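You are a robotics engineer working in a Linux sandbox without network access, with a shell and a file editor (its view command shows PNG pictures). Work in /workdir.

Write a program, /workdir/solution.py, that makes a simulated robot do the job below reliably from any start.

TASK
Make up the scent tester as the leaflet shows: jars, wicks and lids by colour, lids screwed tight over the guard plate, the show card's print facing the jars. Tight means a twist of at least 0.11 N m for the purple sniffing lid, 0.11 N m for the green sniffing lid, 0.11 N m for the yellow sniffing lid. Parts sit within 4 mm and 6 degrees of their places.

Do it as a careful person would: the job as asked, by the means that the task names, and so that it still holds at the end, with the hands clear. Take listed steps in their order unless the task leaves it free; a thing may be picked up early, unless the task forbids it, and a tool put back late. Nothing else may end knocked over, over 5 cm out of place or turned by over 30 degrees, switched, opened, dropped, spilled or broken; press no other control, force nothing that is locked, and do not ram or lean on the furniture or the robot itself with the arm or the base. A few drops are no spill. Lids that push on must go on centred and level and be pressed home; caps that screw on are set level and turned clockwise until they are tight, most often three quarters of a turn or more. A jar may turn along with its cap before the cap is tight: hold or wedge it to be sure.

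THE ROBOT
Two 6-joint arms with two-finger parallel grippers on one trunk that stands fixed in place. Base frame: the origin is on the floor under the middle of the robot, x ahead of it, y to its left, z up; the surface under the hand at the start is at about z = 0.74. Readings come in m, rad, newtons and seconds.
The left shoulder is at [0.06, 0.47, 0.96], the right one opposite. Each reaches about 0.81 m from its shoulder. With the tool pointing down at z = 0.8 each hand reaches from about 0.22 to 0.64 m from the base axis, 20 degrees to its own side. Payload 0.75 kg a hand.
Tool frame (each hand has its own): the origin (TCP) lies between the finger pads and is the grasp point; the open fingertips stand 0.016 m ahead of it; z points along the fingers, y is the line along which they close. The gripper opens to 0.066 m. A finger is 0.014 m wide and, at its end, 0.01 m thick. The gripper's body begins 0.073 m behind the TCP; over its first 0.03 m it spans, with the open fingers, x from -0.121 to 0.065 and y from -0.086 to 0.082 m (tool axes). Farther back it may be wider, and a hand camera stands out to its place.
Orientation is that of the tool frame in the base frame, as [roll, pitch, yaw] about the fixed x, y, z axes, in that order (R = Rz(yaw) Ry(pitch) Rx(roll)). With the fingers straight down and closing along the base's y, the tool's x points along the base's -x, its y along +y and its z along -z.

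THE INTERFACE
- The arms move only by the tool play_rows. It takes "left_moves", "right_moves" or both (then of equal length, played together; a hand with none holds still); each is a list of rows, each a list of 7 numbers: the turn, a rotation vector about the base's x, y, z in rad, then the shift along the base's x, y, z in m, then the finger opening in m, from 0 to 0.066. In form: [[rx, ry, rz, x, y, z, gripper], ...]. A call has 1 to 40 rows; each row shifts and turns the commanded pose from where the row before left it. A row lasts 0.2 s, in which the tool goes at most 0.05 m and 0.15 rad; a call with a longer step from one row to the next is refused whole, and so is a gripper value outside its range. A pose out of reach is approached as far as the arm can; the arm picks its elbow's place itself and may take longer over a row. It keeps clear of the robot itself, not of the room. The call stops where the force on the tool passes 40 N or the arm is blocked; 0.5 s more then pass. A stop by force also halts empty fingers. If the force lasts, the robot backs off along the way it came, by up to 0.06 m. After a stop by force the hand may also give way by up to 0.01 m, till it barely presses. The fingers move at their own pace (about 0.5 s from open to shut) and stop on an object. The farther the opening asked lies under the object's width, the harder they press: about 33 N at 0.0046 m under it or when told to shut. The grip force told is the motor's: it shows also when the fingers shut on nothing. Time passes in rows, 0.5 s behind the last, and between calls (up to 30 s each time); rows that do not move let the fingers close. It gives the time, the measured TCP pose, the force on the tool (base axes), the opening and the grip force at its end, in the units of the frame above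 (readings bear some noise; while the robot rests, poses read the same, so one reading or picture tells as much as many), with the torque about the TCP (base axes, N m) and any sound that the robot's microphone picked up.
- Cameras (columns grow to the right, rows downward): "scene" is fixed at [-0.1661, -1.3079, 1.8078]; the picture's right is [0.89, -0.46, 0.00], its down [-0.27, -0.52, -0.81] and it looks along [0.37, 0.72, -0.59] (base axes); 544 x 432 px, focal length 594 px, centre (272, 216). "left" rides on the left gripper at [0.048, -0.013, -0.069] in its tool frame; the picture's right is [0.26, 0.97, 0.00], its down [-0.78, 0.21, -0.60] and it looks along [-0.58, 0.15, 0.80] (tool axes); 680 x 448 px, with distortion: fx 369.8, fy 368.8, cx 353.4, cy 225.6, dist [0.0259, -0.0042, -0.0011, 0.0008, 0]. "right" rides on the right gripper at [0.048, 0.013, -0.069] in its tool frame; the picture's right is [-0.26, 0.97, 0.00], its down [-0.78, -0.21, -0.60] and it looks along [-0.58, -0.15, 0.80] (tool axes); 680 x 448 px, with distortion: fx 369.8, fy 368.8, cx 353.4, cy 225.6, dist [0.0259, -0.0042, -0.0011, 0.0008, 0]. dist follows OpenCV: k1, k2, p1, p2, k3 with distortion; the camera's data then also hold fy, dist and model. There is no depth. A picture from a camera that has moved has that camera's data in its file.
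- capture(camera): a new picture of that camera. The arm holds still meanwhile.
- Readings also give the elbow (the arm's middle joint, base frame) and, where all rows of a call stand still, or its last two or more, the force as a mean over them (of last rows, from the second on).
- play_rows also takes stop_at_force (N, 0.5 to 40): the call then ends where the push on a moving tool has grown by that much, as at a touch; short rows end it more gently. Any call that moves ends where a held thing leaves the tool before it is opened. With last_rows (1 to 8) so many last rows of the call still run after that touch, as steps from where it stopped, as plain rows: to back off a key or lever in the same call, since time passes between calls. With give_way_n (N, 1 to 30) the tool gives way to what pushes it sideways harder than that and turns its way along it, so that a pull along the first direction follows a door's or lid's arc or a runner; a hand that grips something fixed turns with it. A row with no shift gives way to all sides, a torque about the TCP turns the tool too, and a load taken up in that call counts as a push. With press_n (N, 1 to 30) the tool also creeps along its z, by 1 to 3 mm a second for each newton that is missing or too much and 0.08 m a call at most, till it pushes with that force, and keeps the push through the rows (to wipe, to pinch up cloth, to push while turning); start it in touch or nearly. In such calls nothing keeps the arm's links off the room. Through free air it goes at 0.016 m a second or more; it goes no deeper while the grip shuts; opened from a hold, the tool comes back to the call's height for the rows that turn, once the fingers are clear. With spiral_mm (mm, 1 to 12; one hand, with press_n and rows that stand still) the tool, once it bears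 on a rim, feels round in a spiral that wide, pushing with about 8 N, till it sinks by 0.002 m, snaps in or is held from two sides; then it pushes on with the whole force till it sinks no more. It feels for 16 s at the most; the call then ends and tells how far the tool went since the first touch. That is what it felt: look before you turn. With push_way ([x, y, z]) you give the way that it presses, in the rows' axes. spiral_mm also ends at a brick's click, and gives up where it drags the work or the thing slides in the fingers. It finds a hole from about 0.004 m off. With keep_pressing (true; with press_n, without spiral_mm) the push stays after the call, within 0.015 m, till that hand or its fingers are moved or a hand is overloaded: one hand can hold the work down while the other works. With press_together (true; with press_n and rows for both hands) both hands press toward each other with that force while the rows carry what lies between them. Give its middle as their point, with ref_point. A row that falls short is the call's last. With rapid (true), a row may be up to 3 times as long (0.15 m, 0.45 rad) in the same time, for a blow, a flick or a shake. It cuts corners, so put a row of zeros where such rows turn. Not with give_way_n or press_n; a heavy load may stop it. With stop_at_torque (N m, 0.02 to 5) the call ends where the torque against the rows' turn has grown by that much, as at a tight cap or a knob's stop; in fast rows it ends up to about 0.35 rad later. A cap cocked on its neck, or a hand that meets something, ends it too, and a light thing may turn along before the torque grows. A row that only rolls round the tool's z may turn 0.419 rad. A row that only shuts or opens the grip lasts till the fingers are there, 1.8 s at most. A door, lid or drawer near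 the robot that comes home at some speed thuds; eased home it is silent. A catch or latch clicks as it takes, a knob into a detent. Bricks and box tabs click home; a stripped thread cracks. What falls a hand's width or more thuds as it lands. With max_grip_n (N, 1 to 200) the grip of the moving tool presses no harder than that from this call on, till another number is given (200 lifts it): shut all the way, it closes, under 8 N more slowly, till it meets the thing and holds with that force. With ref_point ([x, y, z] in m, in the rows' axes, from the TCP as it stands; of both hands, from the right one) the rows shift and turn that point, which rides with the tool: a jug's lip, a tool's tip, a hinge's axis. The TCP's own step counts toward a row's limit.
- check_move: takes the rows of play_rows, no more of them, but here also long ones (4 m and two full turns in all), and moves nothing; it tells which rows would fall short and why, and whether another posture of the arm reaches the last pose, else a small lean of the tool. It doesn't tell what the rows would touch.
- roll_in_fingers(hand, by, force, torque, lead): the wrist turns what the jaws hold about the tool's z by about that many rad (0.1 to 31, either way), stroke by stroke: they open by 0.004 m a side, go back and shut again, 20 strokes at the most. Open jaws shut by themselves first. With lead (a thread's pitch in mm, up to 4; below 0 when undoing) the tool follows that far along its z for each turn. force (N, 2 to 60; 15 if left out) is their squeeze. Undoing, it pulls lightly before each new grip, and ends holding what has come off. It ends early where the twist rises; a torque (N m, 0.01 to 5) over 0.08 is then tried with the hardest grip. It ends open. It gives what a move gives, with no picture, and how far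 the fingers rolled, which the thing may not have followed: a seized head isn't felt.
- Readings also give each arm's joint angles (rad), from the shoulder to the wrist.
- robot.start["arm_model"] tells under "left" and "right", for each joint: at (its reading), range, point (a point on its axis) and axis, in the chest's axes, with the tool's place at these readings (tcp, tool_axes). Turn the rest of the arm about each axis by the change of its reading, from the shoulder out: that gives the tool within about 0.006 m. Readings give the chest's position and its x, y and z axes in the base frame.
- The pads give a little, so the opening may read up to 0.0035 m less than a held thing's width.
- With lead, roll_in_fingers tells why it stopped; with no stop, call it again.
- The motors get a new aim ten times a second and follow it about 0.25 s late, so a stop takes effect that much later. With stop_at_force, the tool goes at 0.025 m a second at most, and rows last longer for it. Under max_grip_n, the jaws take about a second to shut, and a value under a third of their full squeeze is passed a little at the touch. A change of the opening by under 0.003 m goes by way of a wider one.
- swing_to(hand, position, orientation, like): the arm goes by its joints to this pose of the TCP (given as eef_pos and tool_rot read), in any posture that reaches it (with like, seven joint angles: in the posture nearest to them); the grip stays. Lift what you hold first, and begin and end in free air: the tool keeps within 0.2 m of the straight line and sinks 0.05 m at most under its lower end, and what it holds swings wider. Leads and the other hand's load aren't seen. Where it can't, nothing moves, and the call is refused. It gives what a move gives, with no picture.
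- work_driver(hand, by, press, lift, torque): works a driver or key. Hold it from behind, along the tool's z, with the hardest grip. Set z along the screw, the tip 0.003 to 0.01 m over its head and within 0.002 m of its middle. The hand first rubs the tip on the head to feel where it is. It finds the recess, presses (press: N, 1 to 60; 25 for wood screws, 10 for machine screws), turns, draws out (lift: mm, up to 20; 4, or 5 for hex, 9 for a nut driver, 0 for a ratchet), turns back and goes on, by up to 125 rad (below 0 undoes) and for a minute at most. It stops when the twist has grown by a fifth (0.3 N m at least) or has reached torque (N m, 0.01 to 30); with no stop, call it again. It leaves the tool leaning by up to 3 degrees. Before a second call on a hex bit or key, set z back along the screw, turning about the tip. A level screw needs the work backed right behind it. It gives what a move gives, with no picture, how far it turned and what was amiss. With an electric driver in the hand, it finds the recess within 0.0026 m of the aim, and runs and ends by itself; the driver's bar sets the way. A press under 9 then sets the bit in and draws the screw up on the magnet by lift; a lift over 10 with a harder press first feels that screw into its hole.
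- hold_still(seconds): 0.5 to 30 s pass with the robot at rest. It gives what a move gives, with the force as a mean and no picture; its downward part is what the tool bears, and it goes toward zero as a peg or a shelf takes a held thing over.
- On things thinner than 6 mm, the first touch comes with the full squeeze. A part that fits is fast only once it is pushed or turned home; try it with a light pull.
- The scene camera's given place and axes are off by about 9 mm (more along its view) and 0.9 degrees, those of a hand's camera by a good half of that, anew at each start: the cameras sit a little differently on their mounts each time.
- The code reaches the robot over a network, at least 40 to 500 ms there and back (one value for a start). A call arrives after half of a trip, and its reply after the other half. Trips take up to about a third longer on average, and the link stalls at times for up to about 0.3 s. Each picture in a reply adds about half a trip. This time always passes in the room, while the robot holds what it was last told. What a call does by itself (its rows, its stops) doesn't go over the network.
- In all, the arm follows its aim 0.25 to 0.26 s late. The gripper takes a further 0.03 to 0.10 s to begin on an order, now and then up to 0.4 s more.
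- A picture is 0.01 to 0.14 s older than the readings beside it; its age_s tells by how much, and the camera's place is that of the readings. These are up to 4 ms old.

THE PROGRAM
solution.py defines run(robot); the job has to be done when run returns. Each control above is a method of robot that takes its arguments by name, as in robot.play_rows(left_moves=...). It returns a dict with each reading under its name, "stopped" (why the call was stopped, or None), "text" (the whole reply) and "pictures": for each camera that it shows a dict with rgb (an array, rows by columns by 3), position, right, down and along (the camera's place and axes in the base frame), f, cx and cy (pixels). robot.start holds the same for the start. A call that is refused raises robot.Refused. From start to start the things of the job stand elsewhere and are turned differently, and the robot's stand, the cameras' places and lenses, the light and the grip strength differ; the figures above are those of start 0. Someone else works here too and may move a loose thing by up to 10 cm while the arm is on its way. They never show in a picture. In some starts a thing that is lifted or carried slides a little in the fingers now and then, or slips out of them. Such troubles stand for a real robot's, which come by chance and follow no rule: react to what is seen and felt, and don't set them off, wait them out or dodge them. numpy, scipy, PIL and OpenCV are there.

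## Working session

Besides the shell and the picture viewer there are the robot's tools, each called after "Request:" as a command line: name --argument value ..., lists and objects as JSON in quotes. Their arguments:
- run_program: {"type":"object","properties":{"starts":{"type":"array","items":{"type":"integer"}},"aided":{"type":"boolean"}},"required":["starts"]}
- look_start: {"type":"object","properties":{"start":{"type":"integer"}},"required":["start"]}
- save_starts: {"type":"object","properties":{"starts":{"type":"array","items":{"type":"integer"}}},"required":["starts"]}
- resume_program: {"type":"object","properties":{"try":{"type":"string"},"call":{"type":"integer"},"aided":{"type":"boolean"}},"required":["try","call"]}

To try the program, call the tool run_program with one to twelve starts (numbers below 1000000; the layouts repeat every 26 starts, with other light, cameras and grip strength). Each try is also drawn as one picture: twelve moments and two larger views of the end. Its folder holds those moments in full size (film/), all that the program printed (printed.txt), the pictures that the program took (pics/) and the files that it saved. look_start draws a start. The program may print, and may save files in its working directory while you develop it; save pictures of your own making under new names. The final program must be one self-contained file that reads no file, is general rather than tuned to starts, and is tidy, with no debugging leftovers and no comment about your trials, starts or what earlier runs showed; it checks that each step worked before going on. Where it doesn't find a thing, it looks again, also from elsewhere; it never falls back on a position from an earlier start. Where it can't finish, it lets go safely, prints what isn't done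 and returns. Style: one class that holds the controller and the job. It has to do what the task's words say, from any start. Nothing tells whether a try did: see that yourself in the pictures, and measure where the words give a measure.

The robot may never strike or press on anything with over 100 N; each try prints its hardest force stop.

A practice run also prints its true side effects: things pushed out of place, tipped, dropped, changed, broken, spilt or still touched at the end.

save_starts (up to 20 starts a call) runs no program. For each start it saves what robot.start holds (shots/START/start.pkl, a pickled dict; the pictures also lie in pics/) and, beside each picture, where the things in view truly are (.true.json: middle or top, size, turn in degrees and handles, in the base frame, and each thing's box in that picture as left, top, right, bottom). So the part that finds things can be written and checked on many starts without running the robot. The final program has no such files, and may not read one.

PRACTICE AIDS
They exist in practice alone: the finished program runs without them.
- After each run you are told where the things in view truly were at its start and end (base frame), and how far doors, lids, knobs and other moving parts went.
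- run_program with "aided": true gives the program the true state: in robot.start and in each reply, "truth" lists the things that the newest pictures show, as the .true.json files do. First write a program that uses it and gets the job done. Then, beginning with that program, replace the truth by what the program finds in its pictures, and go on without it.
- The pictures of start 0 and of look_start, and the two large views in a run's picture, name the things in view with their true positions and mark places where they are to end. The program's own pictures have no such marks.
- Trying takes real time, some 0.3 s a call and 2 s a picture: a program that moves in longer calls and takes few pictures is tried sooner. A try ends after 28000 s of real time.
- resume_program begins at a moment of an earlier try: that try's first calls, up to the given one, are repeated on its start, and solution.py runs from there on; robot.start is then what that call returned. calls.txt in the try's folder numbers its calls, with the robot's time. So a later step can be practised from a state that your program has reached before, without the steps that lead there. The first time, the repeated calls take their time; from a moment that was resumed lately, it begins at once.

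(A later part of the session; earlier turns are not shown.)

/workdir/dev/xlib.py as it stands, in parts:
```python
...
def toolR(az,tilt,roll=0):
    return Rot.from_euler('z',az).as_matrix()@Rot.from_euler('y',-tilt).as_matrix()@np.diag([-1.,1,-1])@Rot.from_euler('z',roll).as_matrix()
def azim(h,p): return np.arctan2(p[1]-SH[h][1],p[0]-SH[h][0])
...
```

View /workdir/runs/004_start0/film.png

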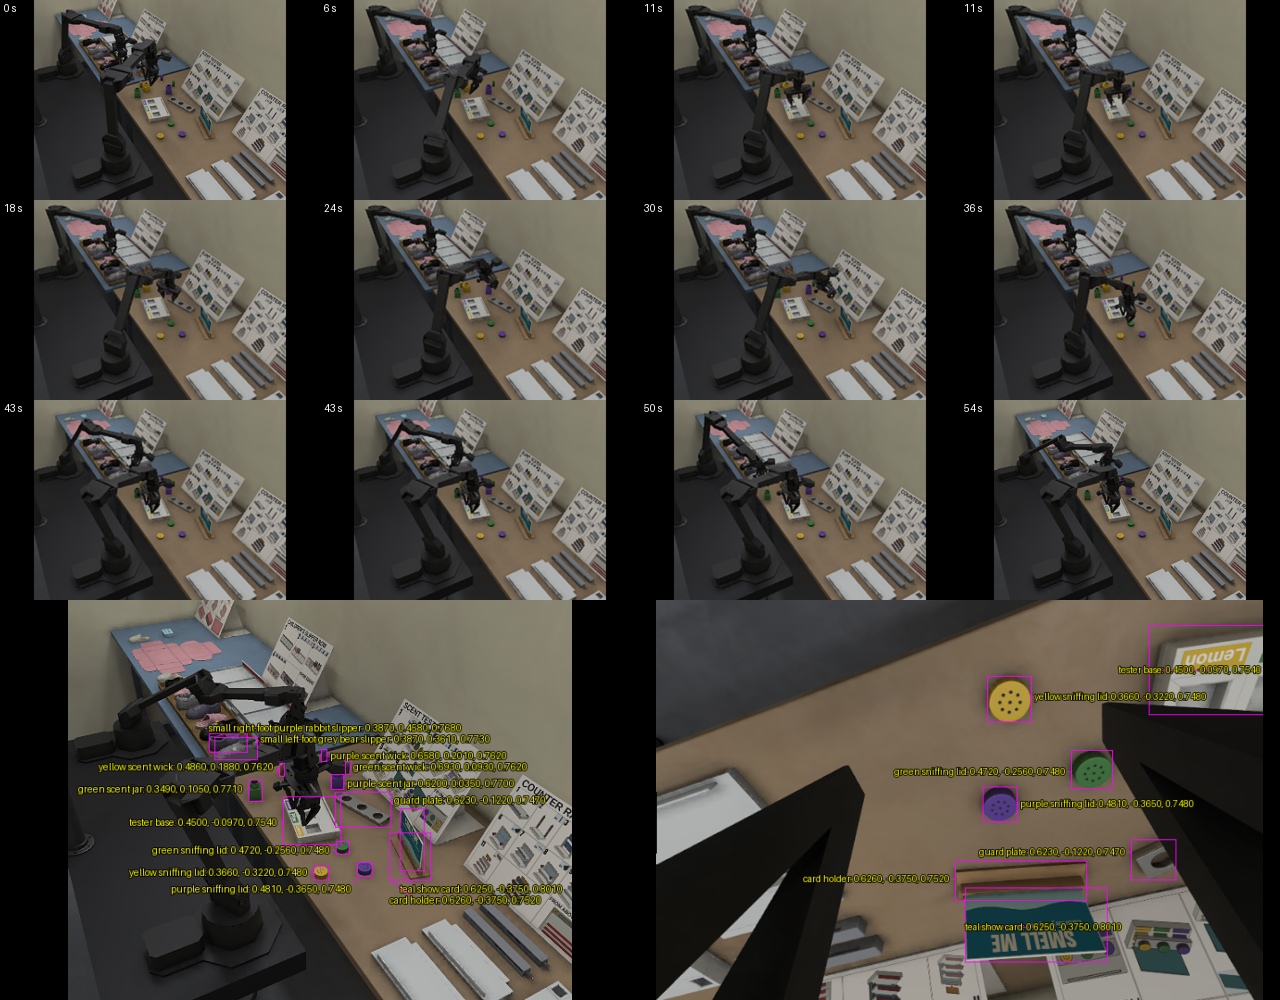

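```bash
cd /workdir; cat > dev/mont.py <<'E'
import cv2, sys, numpy as np
def mont(ims,out,cols=2,scale=1.0,flip=False):
    ims=[cv2.imread(f) if isinstance(f,str) else f for f in ims]
    if flip: ims=[i[::-1,::-1] for i in ims]
    h=max(i.shape[0] for i in ims); w=max(i.shape[1] for i in ims)
    ims=[cv2.copyMakeBorder(np.ascontiguousarray(i),0,h-i.shape[0]+2,0,w-i.shape[1]+2,cv2.BORDER_CONSTANT) for i in ims]
    while len(ims)%cols: ims.append(np.zeros_like(ims[0]))
    m=np.vstack([np.hstack(ims[i:i+cols]) for i in range(0,len(ims),cols)])
    if scale!=1: m=cv2.resize(m,None,fx=scale,fy=scale,interpolation=cv2.INTER_AREA if scale<1 else cv2.INTER_CUBIC)
    cv2.imwrite(out,m)
if __name__=='__main__':
    mont(sys.argv[4:],sys.argv[1],int(sys.argv[2]),float(sys.argv[3]),True)
E
cd runs/004_start0/pics; ls *.png; F=($(ls *.png | tail -n +4)); python3 ../../../dev/mont.py /tmp/a.png 2 1 ${F[@]:0:6};  python3 ../../../dev/mont.py /tmp/b.png 2 1 ${F[@]:6:6}; python3 ../../../dev/mont.py /tmp/c.png 2 1 ${F[@]:12:6}
```

```text
000_left.png
000_right.png
000_scene.png
003_right.png
006_right.png
008_right.png
011_right.png
014_right.png
016_right.png
019_right.png
021_right.png
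023_right.png
026_right.png
028_right.png
031_right.png
035_left.png
037_left.png
039_left.png
042_left.png
044_left.png
```

View /tmp/a.png

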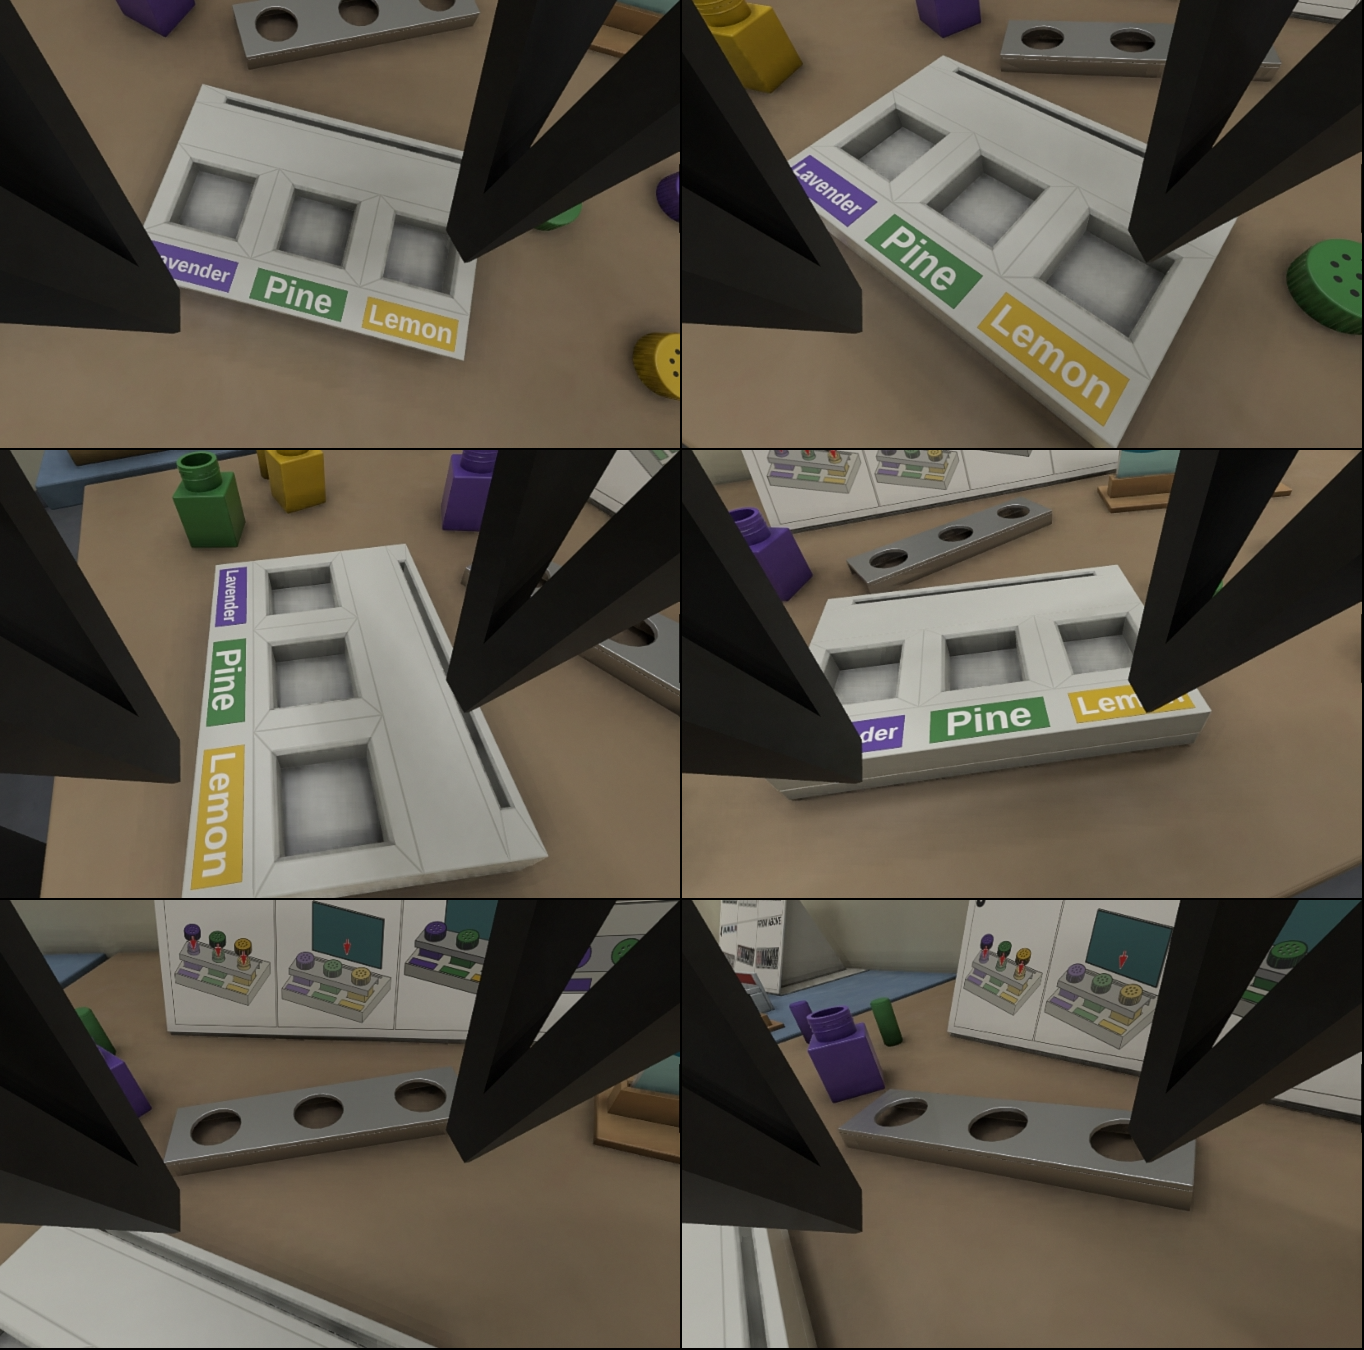

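View /tmp/b.png

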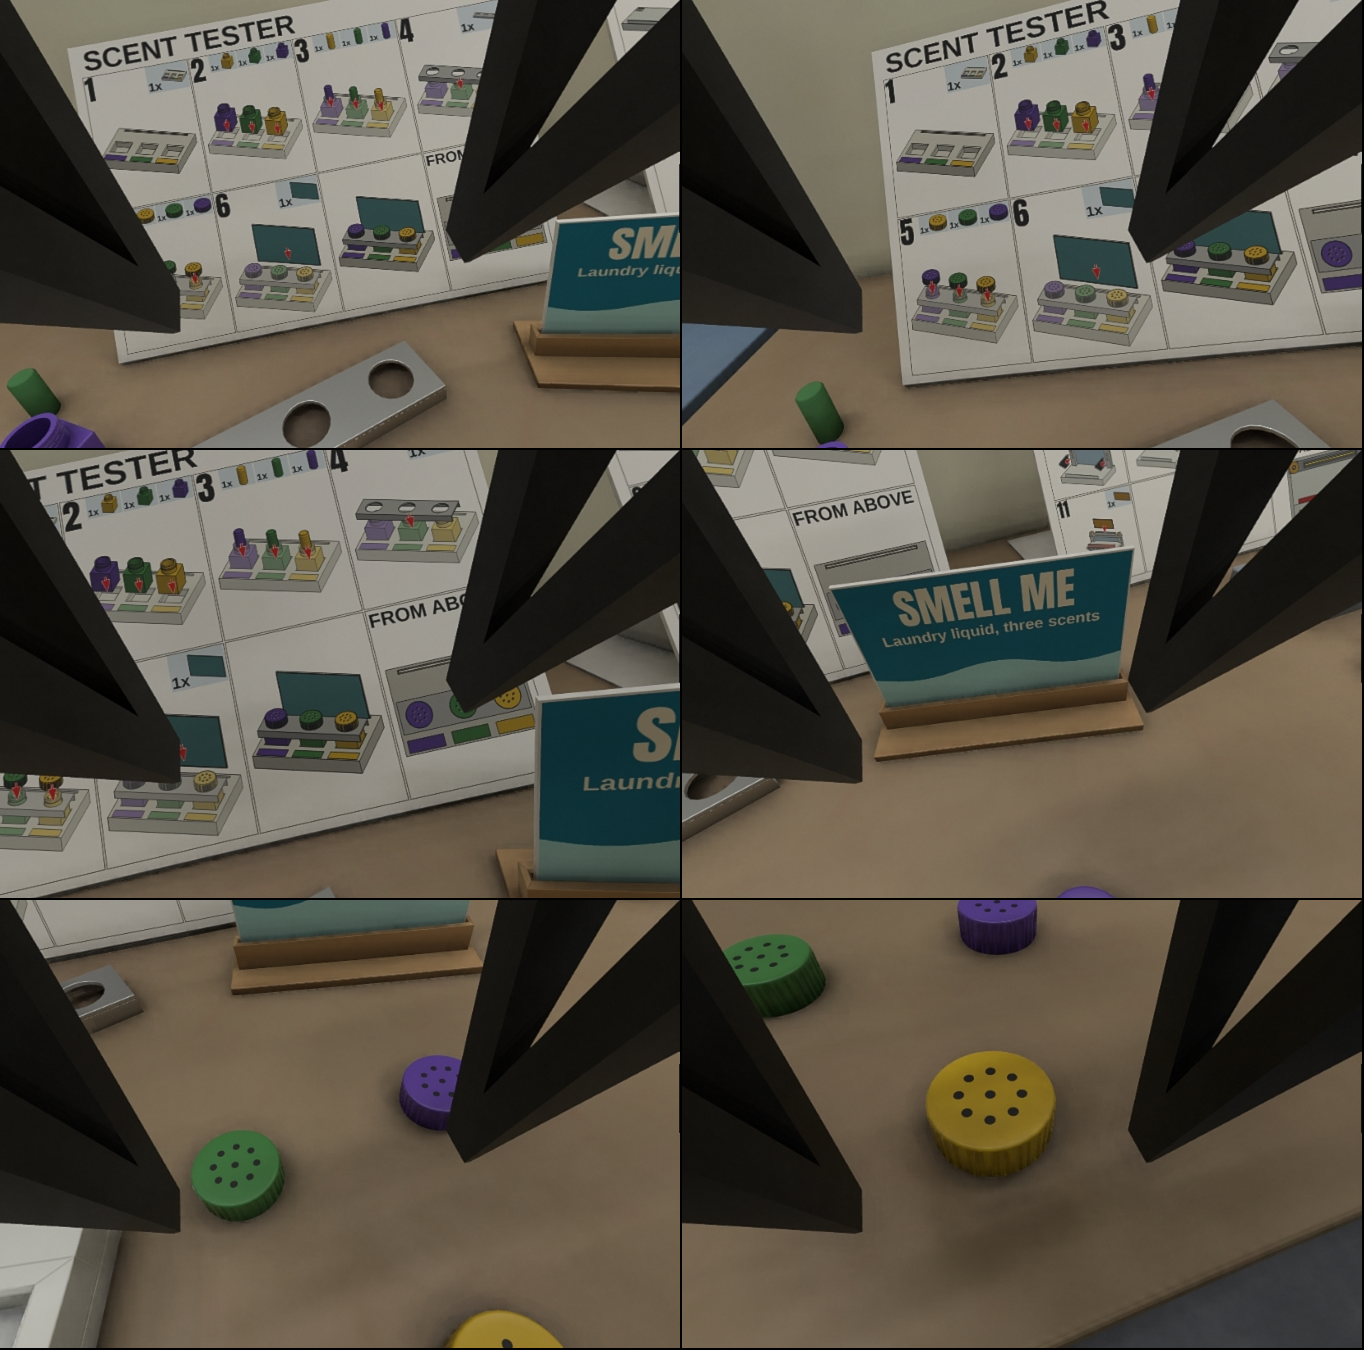

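View /tmp/c.png

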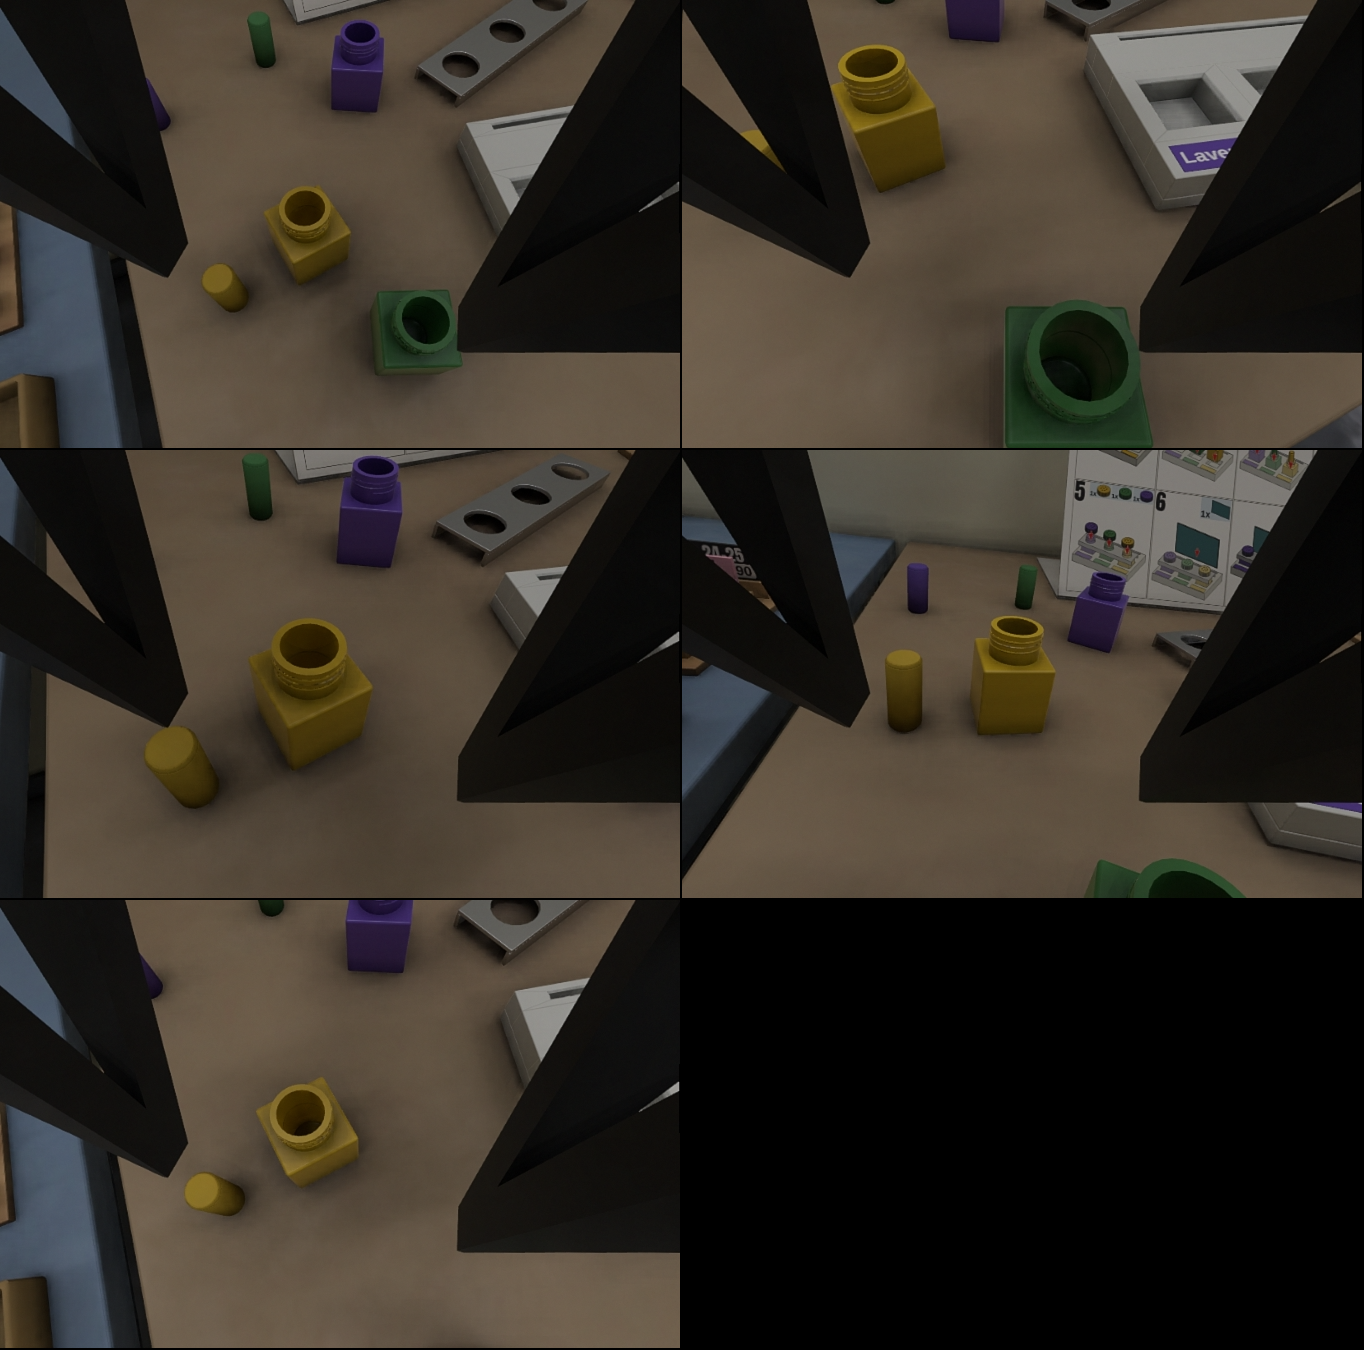

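```bash
cd /workdir; cat > dev/vis0.py <<'E'
import numpy as np, cv2, pickle
from scipy.spatial.transform import Rotation as Rot
from scipy.optimize import least_squares
np.set_printoptions(precision=4,suppress=True,linewidth=200)
def K(p): return np.array([[p['f'],0,p['cx']],[0,p.get('fy',p['f']),p['cy']],[0,0,1]])
def Tm(R,t):
    T=np.eye(4); T[:3,:3]=R; T[:3,3]=t; return T
def camT(p): return Tm(Rot.from_matrix(np.array([p['right'],p['down'],p['along']]).T).as_matrix(),p['position'])
def proj(p,X):
    x=X[:,:2]/X[:,2:]; k1,k2,p1,p2,_=p['dist']; r2=(x*x).sum(1); u,v=x.T; s=1+k1*r2+k2*r2*r2
    return np.c_[p['f']*(u*s+2*p1*u*v+p2*(r2+2*u*u))+p['cx'],p['fy']*(v*s+p1*(r2+2*v*v)+2*p2*u*v)+p['cy']]
def ap(T,X): return np.asarray(X)@T[:3,:3].T+T[:3,3]
def ex(v): return Tm(Rot.from_rotvec(v[:3]).as_matrix(),v[3:6])
def yawT(c,yaw): return Tm(Rot.from_euler('z',yaw,degrees=True).as_matrix(),c)
inv=np.linalg.inv
def load(run): return pickle.load(open(f'/workdir/runs/{run}/log.pkl','rb'))
E
cd dev; python3 - <<'E'
from vis0 import *
st,log=load('004_start0')
print(log[0][2].keys(), log[0][2]['taken'] if 'taken' in log[0][2] else '')
p=log[2][2]['pictures']['right']
# corners read off the flipped montage (offset 450 in y)
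def un(q): return np.array([[679-x,447-y] for x,y in q],float)
uv=un([(216,565-450),(405,545-450),(547,855-450),(183,905-450)])
X=np.array([[-.099,-.065,.028],[-.099,.065,.028],[.099,.065,.028],[.099,-.065,.028]])
ok,r,t=cv2.solvePnP(X,uv,K(p),p['dist'],flags=cv2.SOLVEPNP_IPPE); T=ex(np.r_[r.ravel(),t.ravel()])
print(proj(p,ap(T,X))-uv)
s=6000; gx,gy=np.meshgrid(np.arange(-.11,.11,1/s),np.arange(.075,-.075,-1/s))
q=proj(p,ap(T,np.c_[gx.ravel(),gy.ravel(),np.full(gx.size,.028)])).reshape(*gx.shape,2).astype(np.float32)
im=cv2.remap(p['rgb'][...,::-1],q[...,0],q[...,1],cv2.INTER_CUBIC)
cv2.imwrite('/tmp/a.png',im)
W=yawT([.45,-.097,.74],-103)@inv(T); E=camT(p)
print(W[:3,3]-E[:3,3],np.degrees(Rot.from_matrix(W[:3,:3]@E[:3,:3].T).as_rotvec()))
E
```

```text
dict_keys(['stopped', 'text', 'taken', 'truth', 'pictures']) 
[[-247.1356 -251.3825]
 [ -25.7075  -82.5978]
 [ 411.151   364.2943]
 [ 181.2945  180.1381]]
[-0.0912  0.0829 -0.2995] [131.9191  77.6288 -27.3155]
```

View /tmp/a.png

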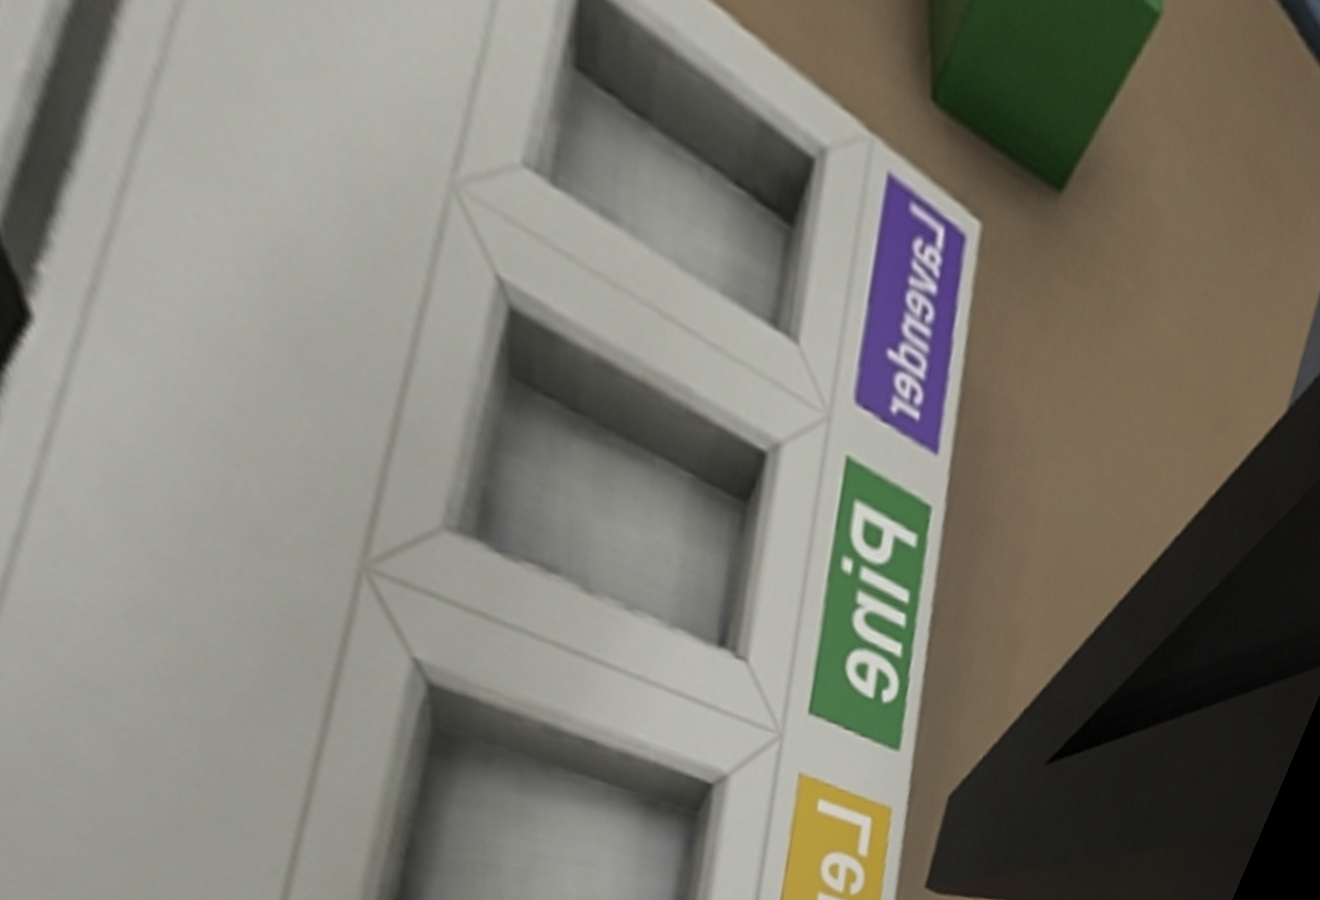

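```bash
cd /workdir/dev; python3 - <<'E'
from vis0 import *
st,log=load('004_start0')
p=log[2][2]['pictures']['right']
def un(q): return np.array([[679-x,447-y] for x,y in q],float)
uv=un([(216,565-450),(405,545-450),(547,855-450),(183,905-450)])
X=np.array([[-.099,-.065,.028],[-.099,.065,.028],[.099,.065,.028],[.099,-.065,.028]])
T0=inv(camT(p))@yawT([.45,-.097,.74],-103)
r=least_squares(lambda v:(proj(p,ap(ex(v)@T0,X))-uv).ravel(),np.zeros(6)); T=ex(r.x)@T0
print(proj(p,ap(T,X))-uv)
s=6000; gx,gy=np.meshgrid(np.arange(-.11,.11,1/s),np.arange(.075,-.075,-1/s))
q=proj(p,ap(T,np.c_[gx.ravel(),gy.ravel(),np.full(gx.size,.028)])).reshape(*gx.shape,2).astype(np.float32)
im=cv2.remap(p['rgb'][...,::-1],q[...,0],q[...,1],cv2.INTER_CUBIC)
cv2.imwrite('/tmp/a.png',im)
W=yawT([.45,-.097,.74],-103)@inv(T); E=camT(p)
print(W[:3,3]-E[:3,3],np.degrees(Rot.from_matrix(W[:3,:3]@E[:3,:3].T).as_rotvec()))
E
```

```text
[[-1.4293  0.582 ]
 [-0.7342 -0.2391]
 [ 0.6632  1.4672]
 [ 0.4139 -1.5638]]
[-0.0066  0.0041 -0.0082] [ 1.893  -0.1098 -5.1222]
```

View /tmp/a.png

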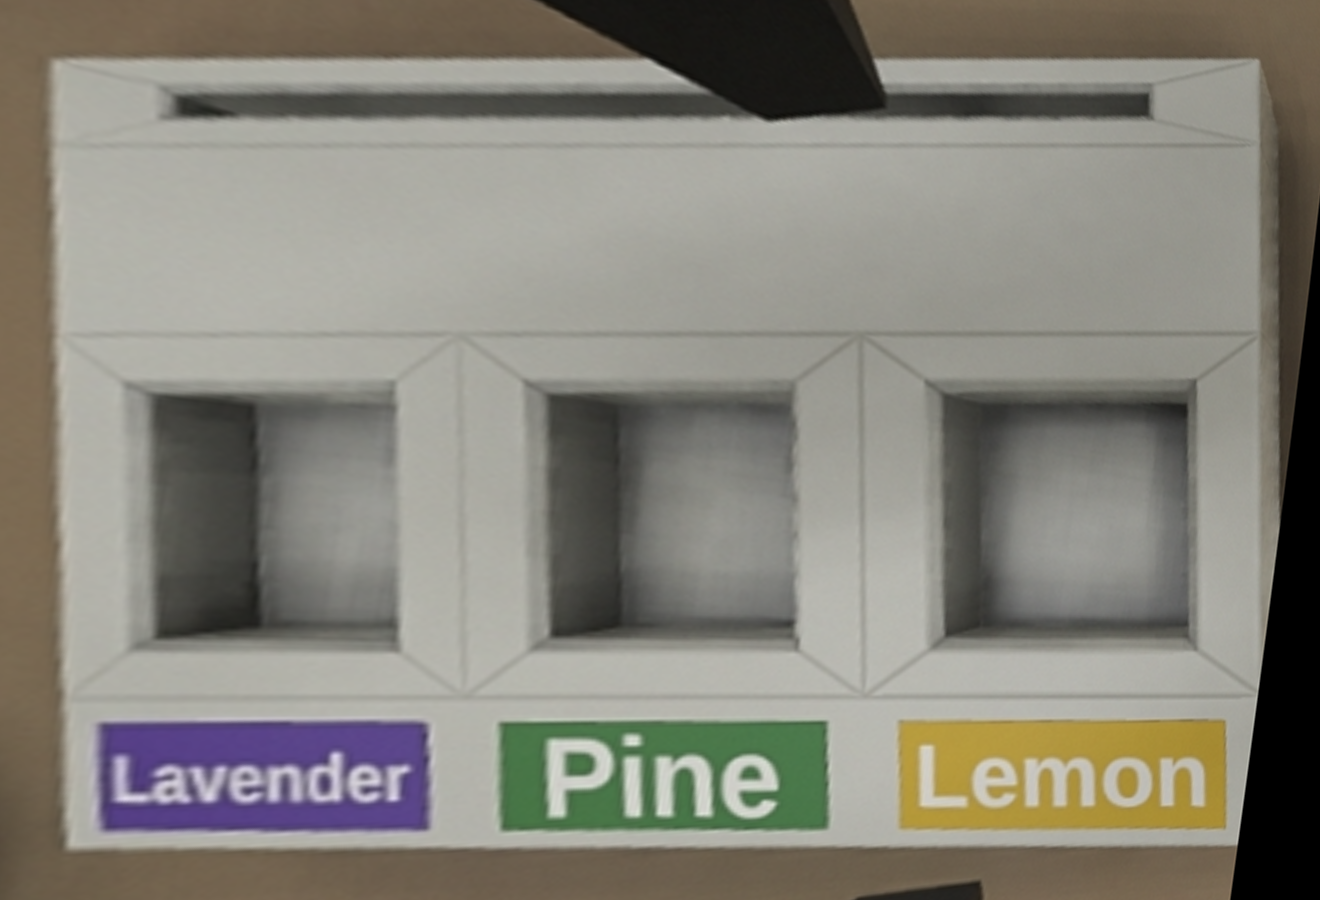

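```bash
cd /workdir; cat > dev/kin.py <<'E'
import numpy as np
from scipy.spatial.transform import Rotation as Rot
SH={'left':np.array([.06,.47,.96]),'right':np.array([.06,-.47,.96])}
SG={'left':-1,'right':1}
L1,L2,L3,BEND=np.hypot(.3,.06),.3,.1997,np.arctan2(.06,.3)
def Rz(a): c,s=np.cos(a),np.sin(a); return np.array([[c,-s,0],[s,c,0],[0,0,1]])
def Ry(a): c,s=np.cos(a),np.sin(a); return np.array([[c,0,s],[0,1,0],[-s,0,c]])
def fk(h,q):
    s=SG[h]; A=Rz(s*q[0]); B=A@Ry(q[1]+q[2]); R=B@Rz(s*q[3])@Ry(q[4])@Rz(s*q[5])
    return SH[h]+L1*(A@Ry(q[1]+BEND))[:,2]+L2*B[:,2]+L3*R[:,2],R
def ik(h,p,R):
    s=SG[h]; w=p-L3*R[:,2]-SH[h]; az=np.arctan2(w[1],w[0]); d=np.linalg.norm(w)
    if d>=L1+L2: return None
    e=np.arccos((d*d-L1*L1-L2*L2)/(2*L1*L2)); a=np.arctan2(np.hypot(w[0],w[1]),w[2])-np.arctan2(L2*np.sin(e),L1+L2*np.cos(e))
    M=(Rz(az)@Ry(a+e)).T@R
    return np.array([s*az,a-BEND,e+BEND,s*np.arctan2(M[1,2],M[0,2]),np.arccos(M[2,2]),s*np.arctan2(M[2,1],-M[2,0])])
E
cat > dev/e2.py <<'E'
def run(robot):
    x=X(robot); D=np.radians; rec=[]
    def go(h,p,R=None,tag='',**kw):
        x.go(h,p,R,**kw); rec.append((tag,h,x.cmd[h],{k:v for k,v in x.last.items() if k not in('pictures','text','truth')}))
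    def snap(h,tag):
        d=x.r.capture(camera=h); x.log.append((tag,h,d,rec[-1]))
    b=np.array(x.truth['tester base']['centre']); rng=np.random.default_rng(1)
    for h in SH: go(h,[.3,-SG[h]*.35,1.0],toolR(0,0))
    for h in SH:
        az0=azim(h,b); n=0; first=True
        while n<12:
            az=az0+rng.uniform(-1.3,1.3); R=Rot.from_rotvec(rng.uniform(-.45,.45,3)*[1,1,0]).as_matrix()@toolR(az,-.1)
            al=R@np.array([-.58,-.15*SG[h],.8]); p=b-al*rng.uniform(.1,.22)
            q=ik(h,p,R)
            if q is None or q[2]<.5 or p[2]<.865 or abs(q[3])>1 or q[4]>2.1 or p[0]>.52: continue
            n+=1; go(h,p,R,'view'); snap(h,'view')
        R=toolR(az0,0); al=R@np.array([-.58,-.15*SG[h],.8]); p=b-al*.135
        go(h,p,R,'view'); 
        for g in (.066,.05,.036,.02,.008,0.):
            go(h,p,R,'fing',g=g,hold=2); snap(h,'fing')
        go(h,p,R,g=.066)
        for ax in (np.array([np.cos(az0),np.sin(az0),0]),np.array([-np.sin(az0),np.cos(az0),0]),np.array([0,0,1.])):
            for k in (2,4,6,8,10,12,10,8,6,4,2,0,-2,-4,-6):
                go(h,p+ax*k*.001,R,'small')
                if k in (12,-6) or (k==4 and abs(ax[2])<.5): snap(h,'small')
        go(h,[.3,-SG[h]*.35,1.0],toolR(0,0))
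    pickle.dump((robot.start,x.log,rec),open('log.pkl','wb'))
E
cat dev/xlib.py dev/kin.py dev/e2.py > solution.py; cd dev; python3 -c "
from kin import *; import pickle
d=pickle.load(open('../shots/0/start.pkl','rb'))
for h in SH:
    q=np.delete(d[h+'_joint angles'],2); p,R=fk(h,q); print(p,d[h+'_eef_pos'],Rot.from_matrix(R).as_euler('xyz'),d[h+'_tool_rot'],ik(h,p,R),q)
"
```

```text
[0.32980733 0.12930093 1.00597921] [0.33, 0.1297, 1.0063] [ 3.13264266 -0.00707294 -3.140561  ] [3.133, -0.007, -3.138] [9.0100000e-01 2.7100000e-01 1.3910000e+00 6.9643122e-18 1.4910000e+00
 9.0200000e-01] [0.901 0.271 1.391 0.    1.491 0.902]
[ 0.35284257 -0.22583463  1.0661946 ] [0.3527, -0.226, 1.0658] [-3.13428737 -0.00876138  3.14156065] [-3.133, -0.009, 3.141] [6.95000000e-01 8.00000000e-02 1.45200000e+00 1.73978549e-18
 1.62100000e+00 6.95000000e-01] [0.695 0.08  1.452 0.    1.621 0.695]
```

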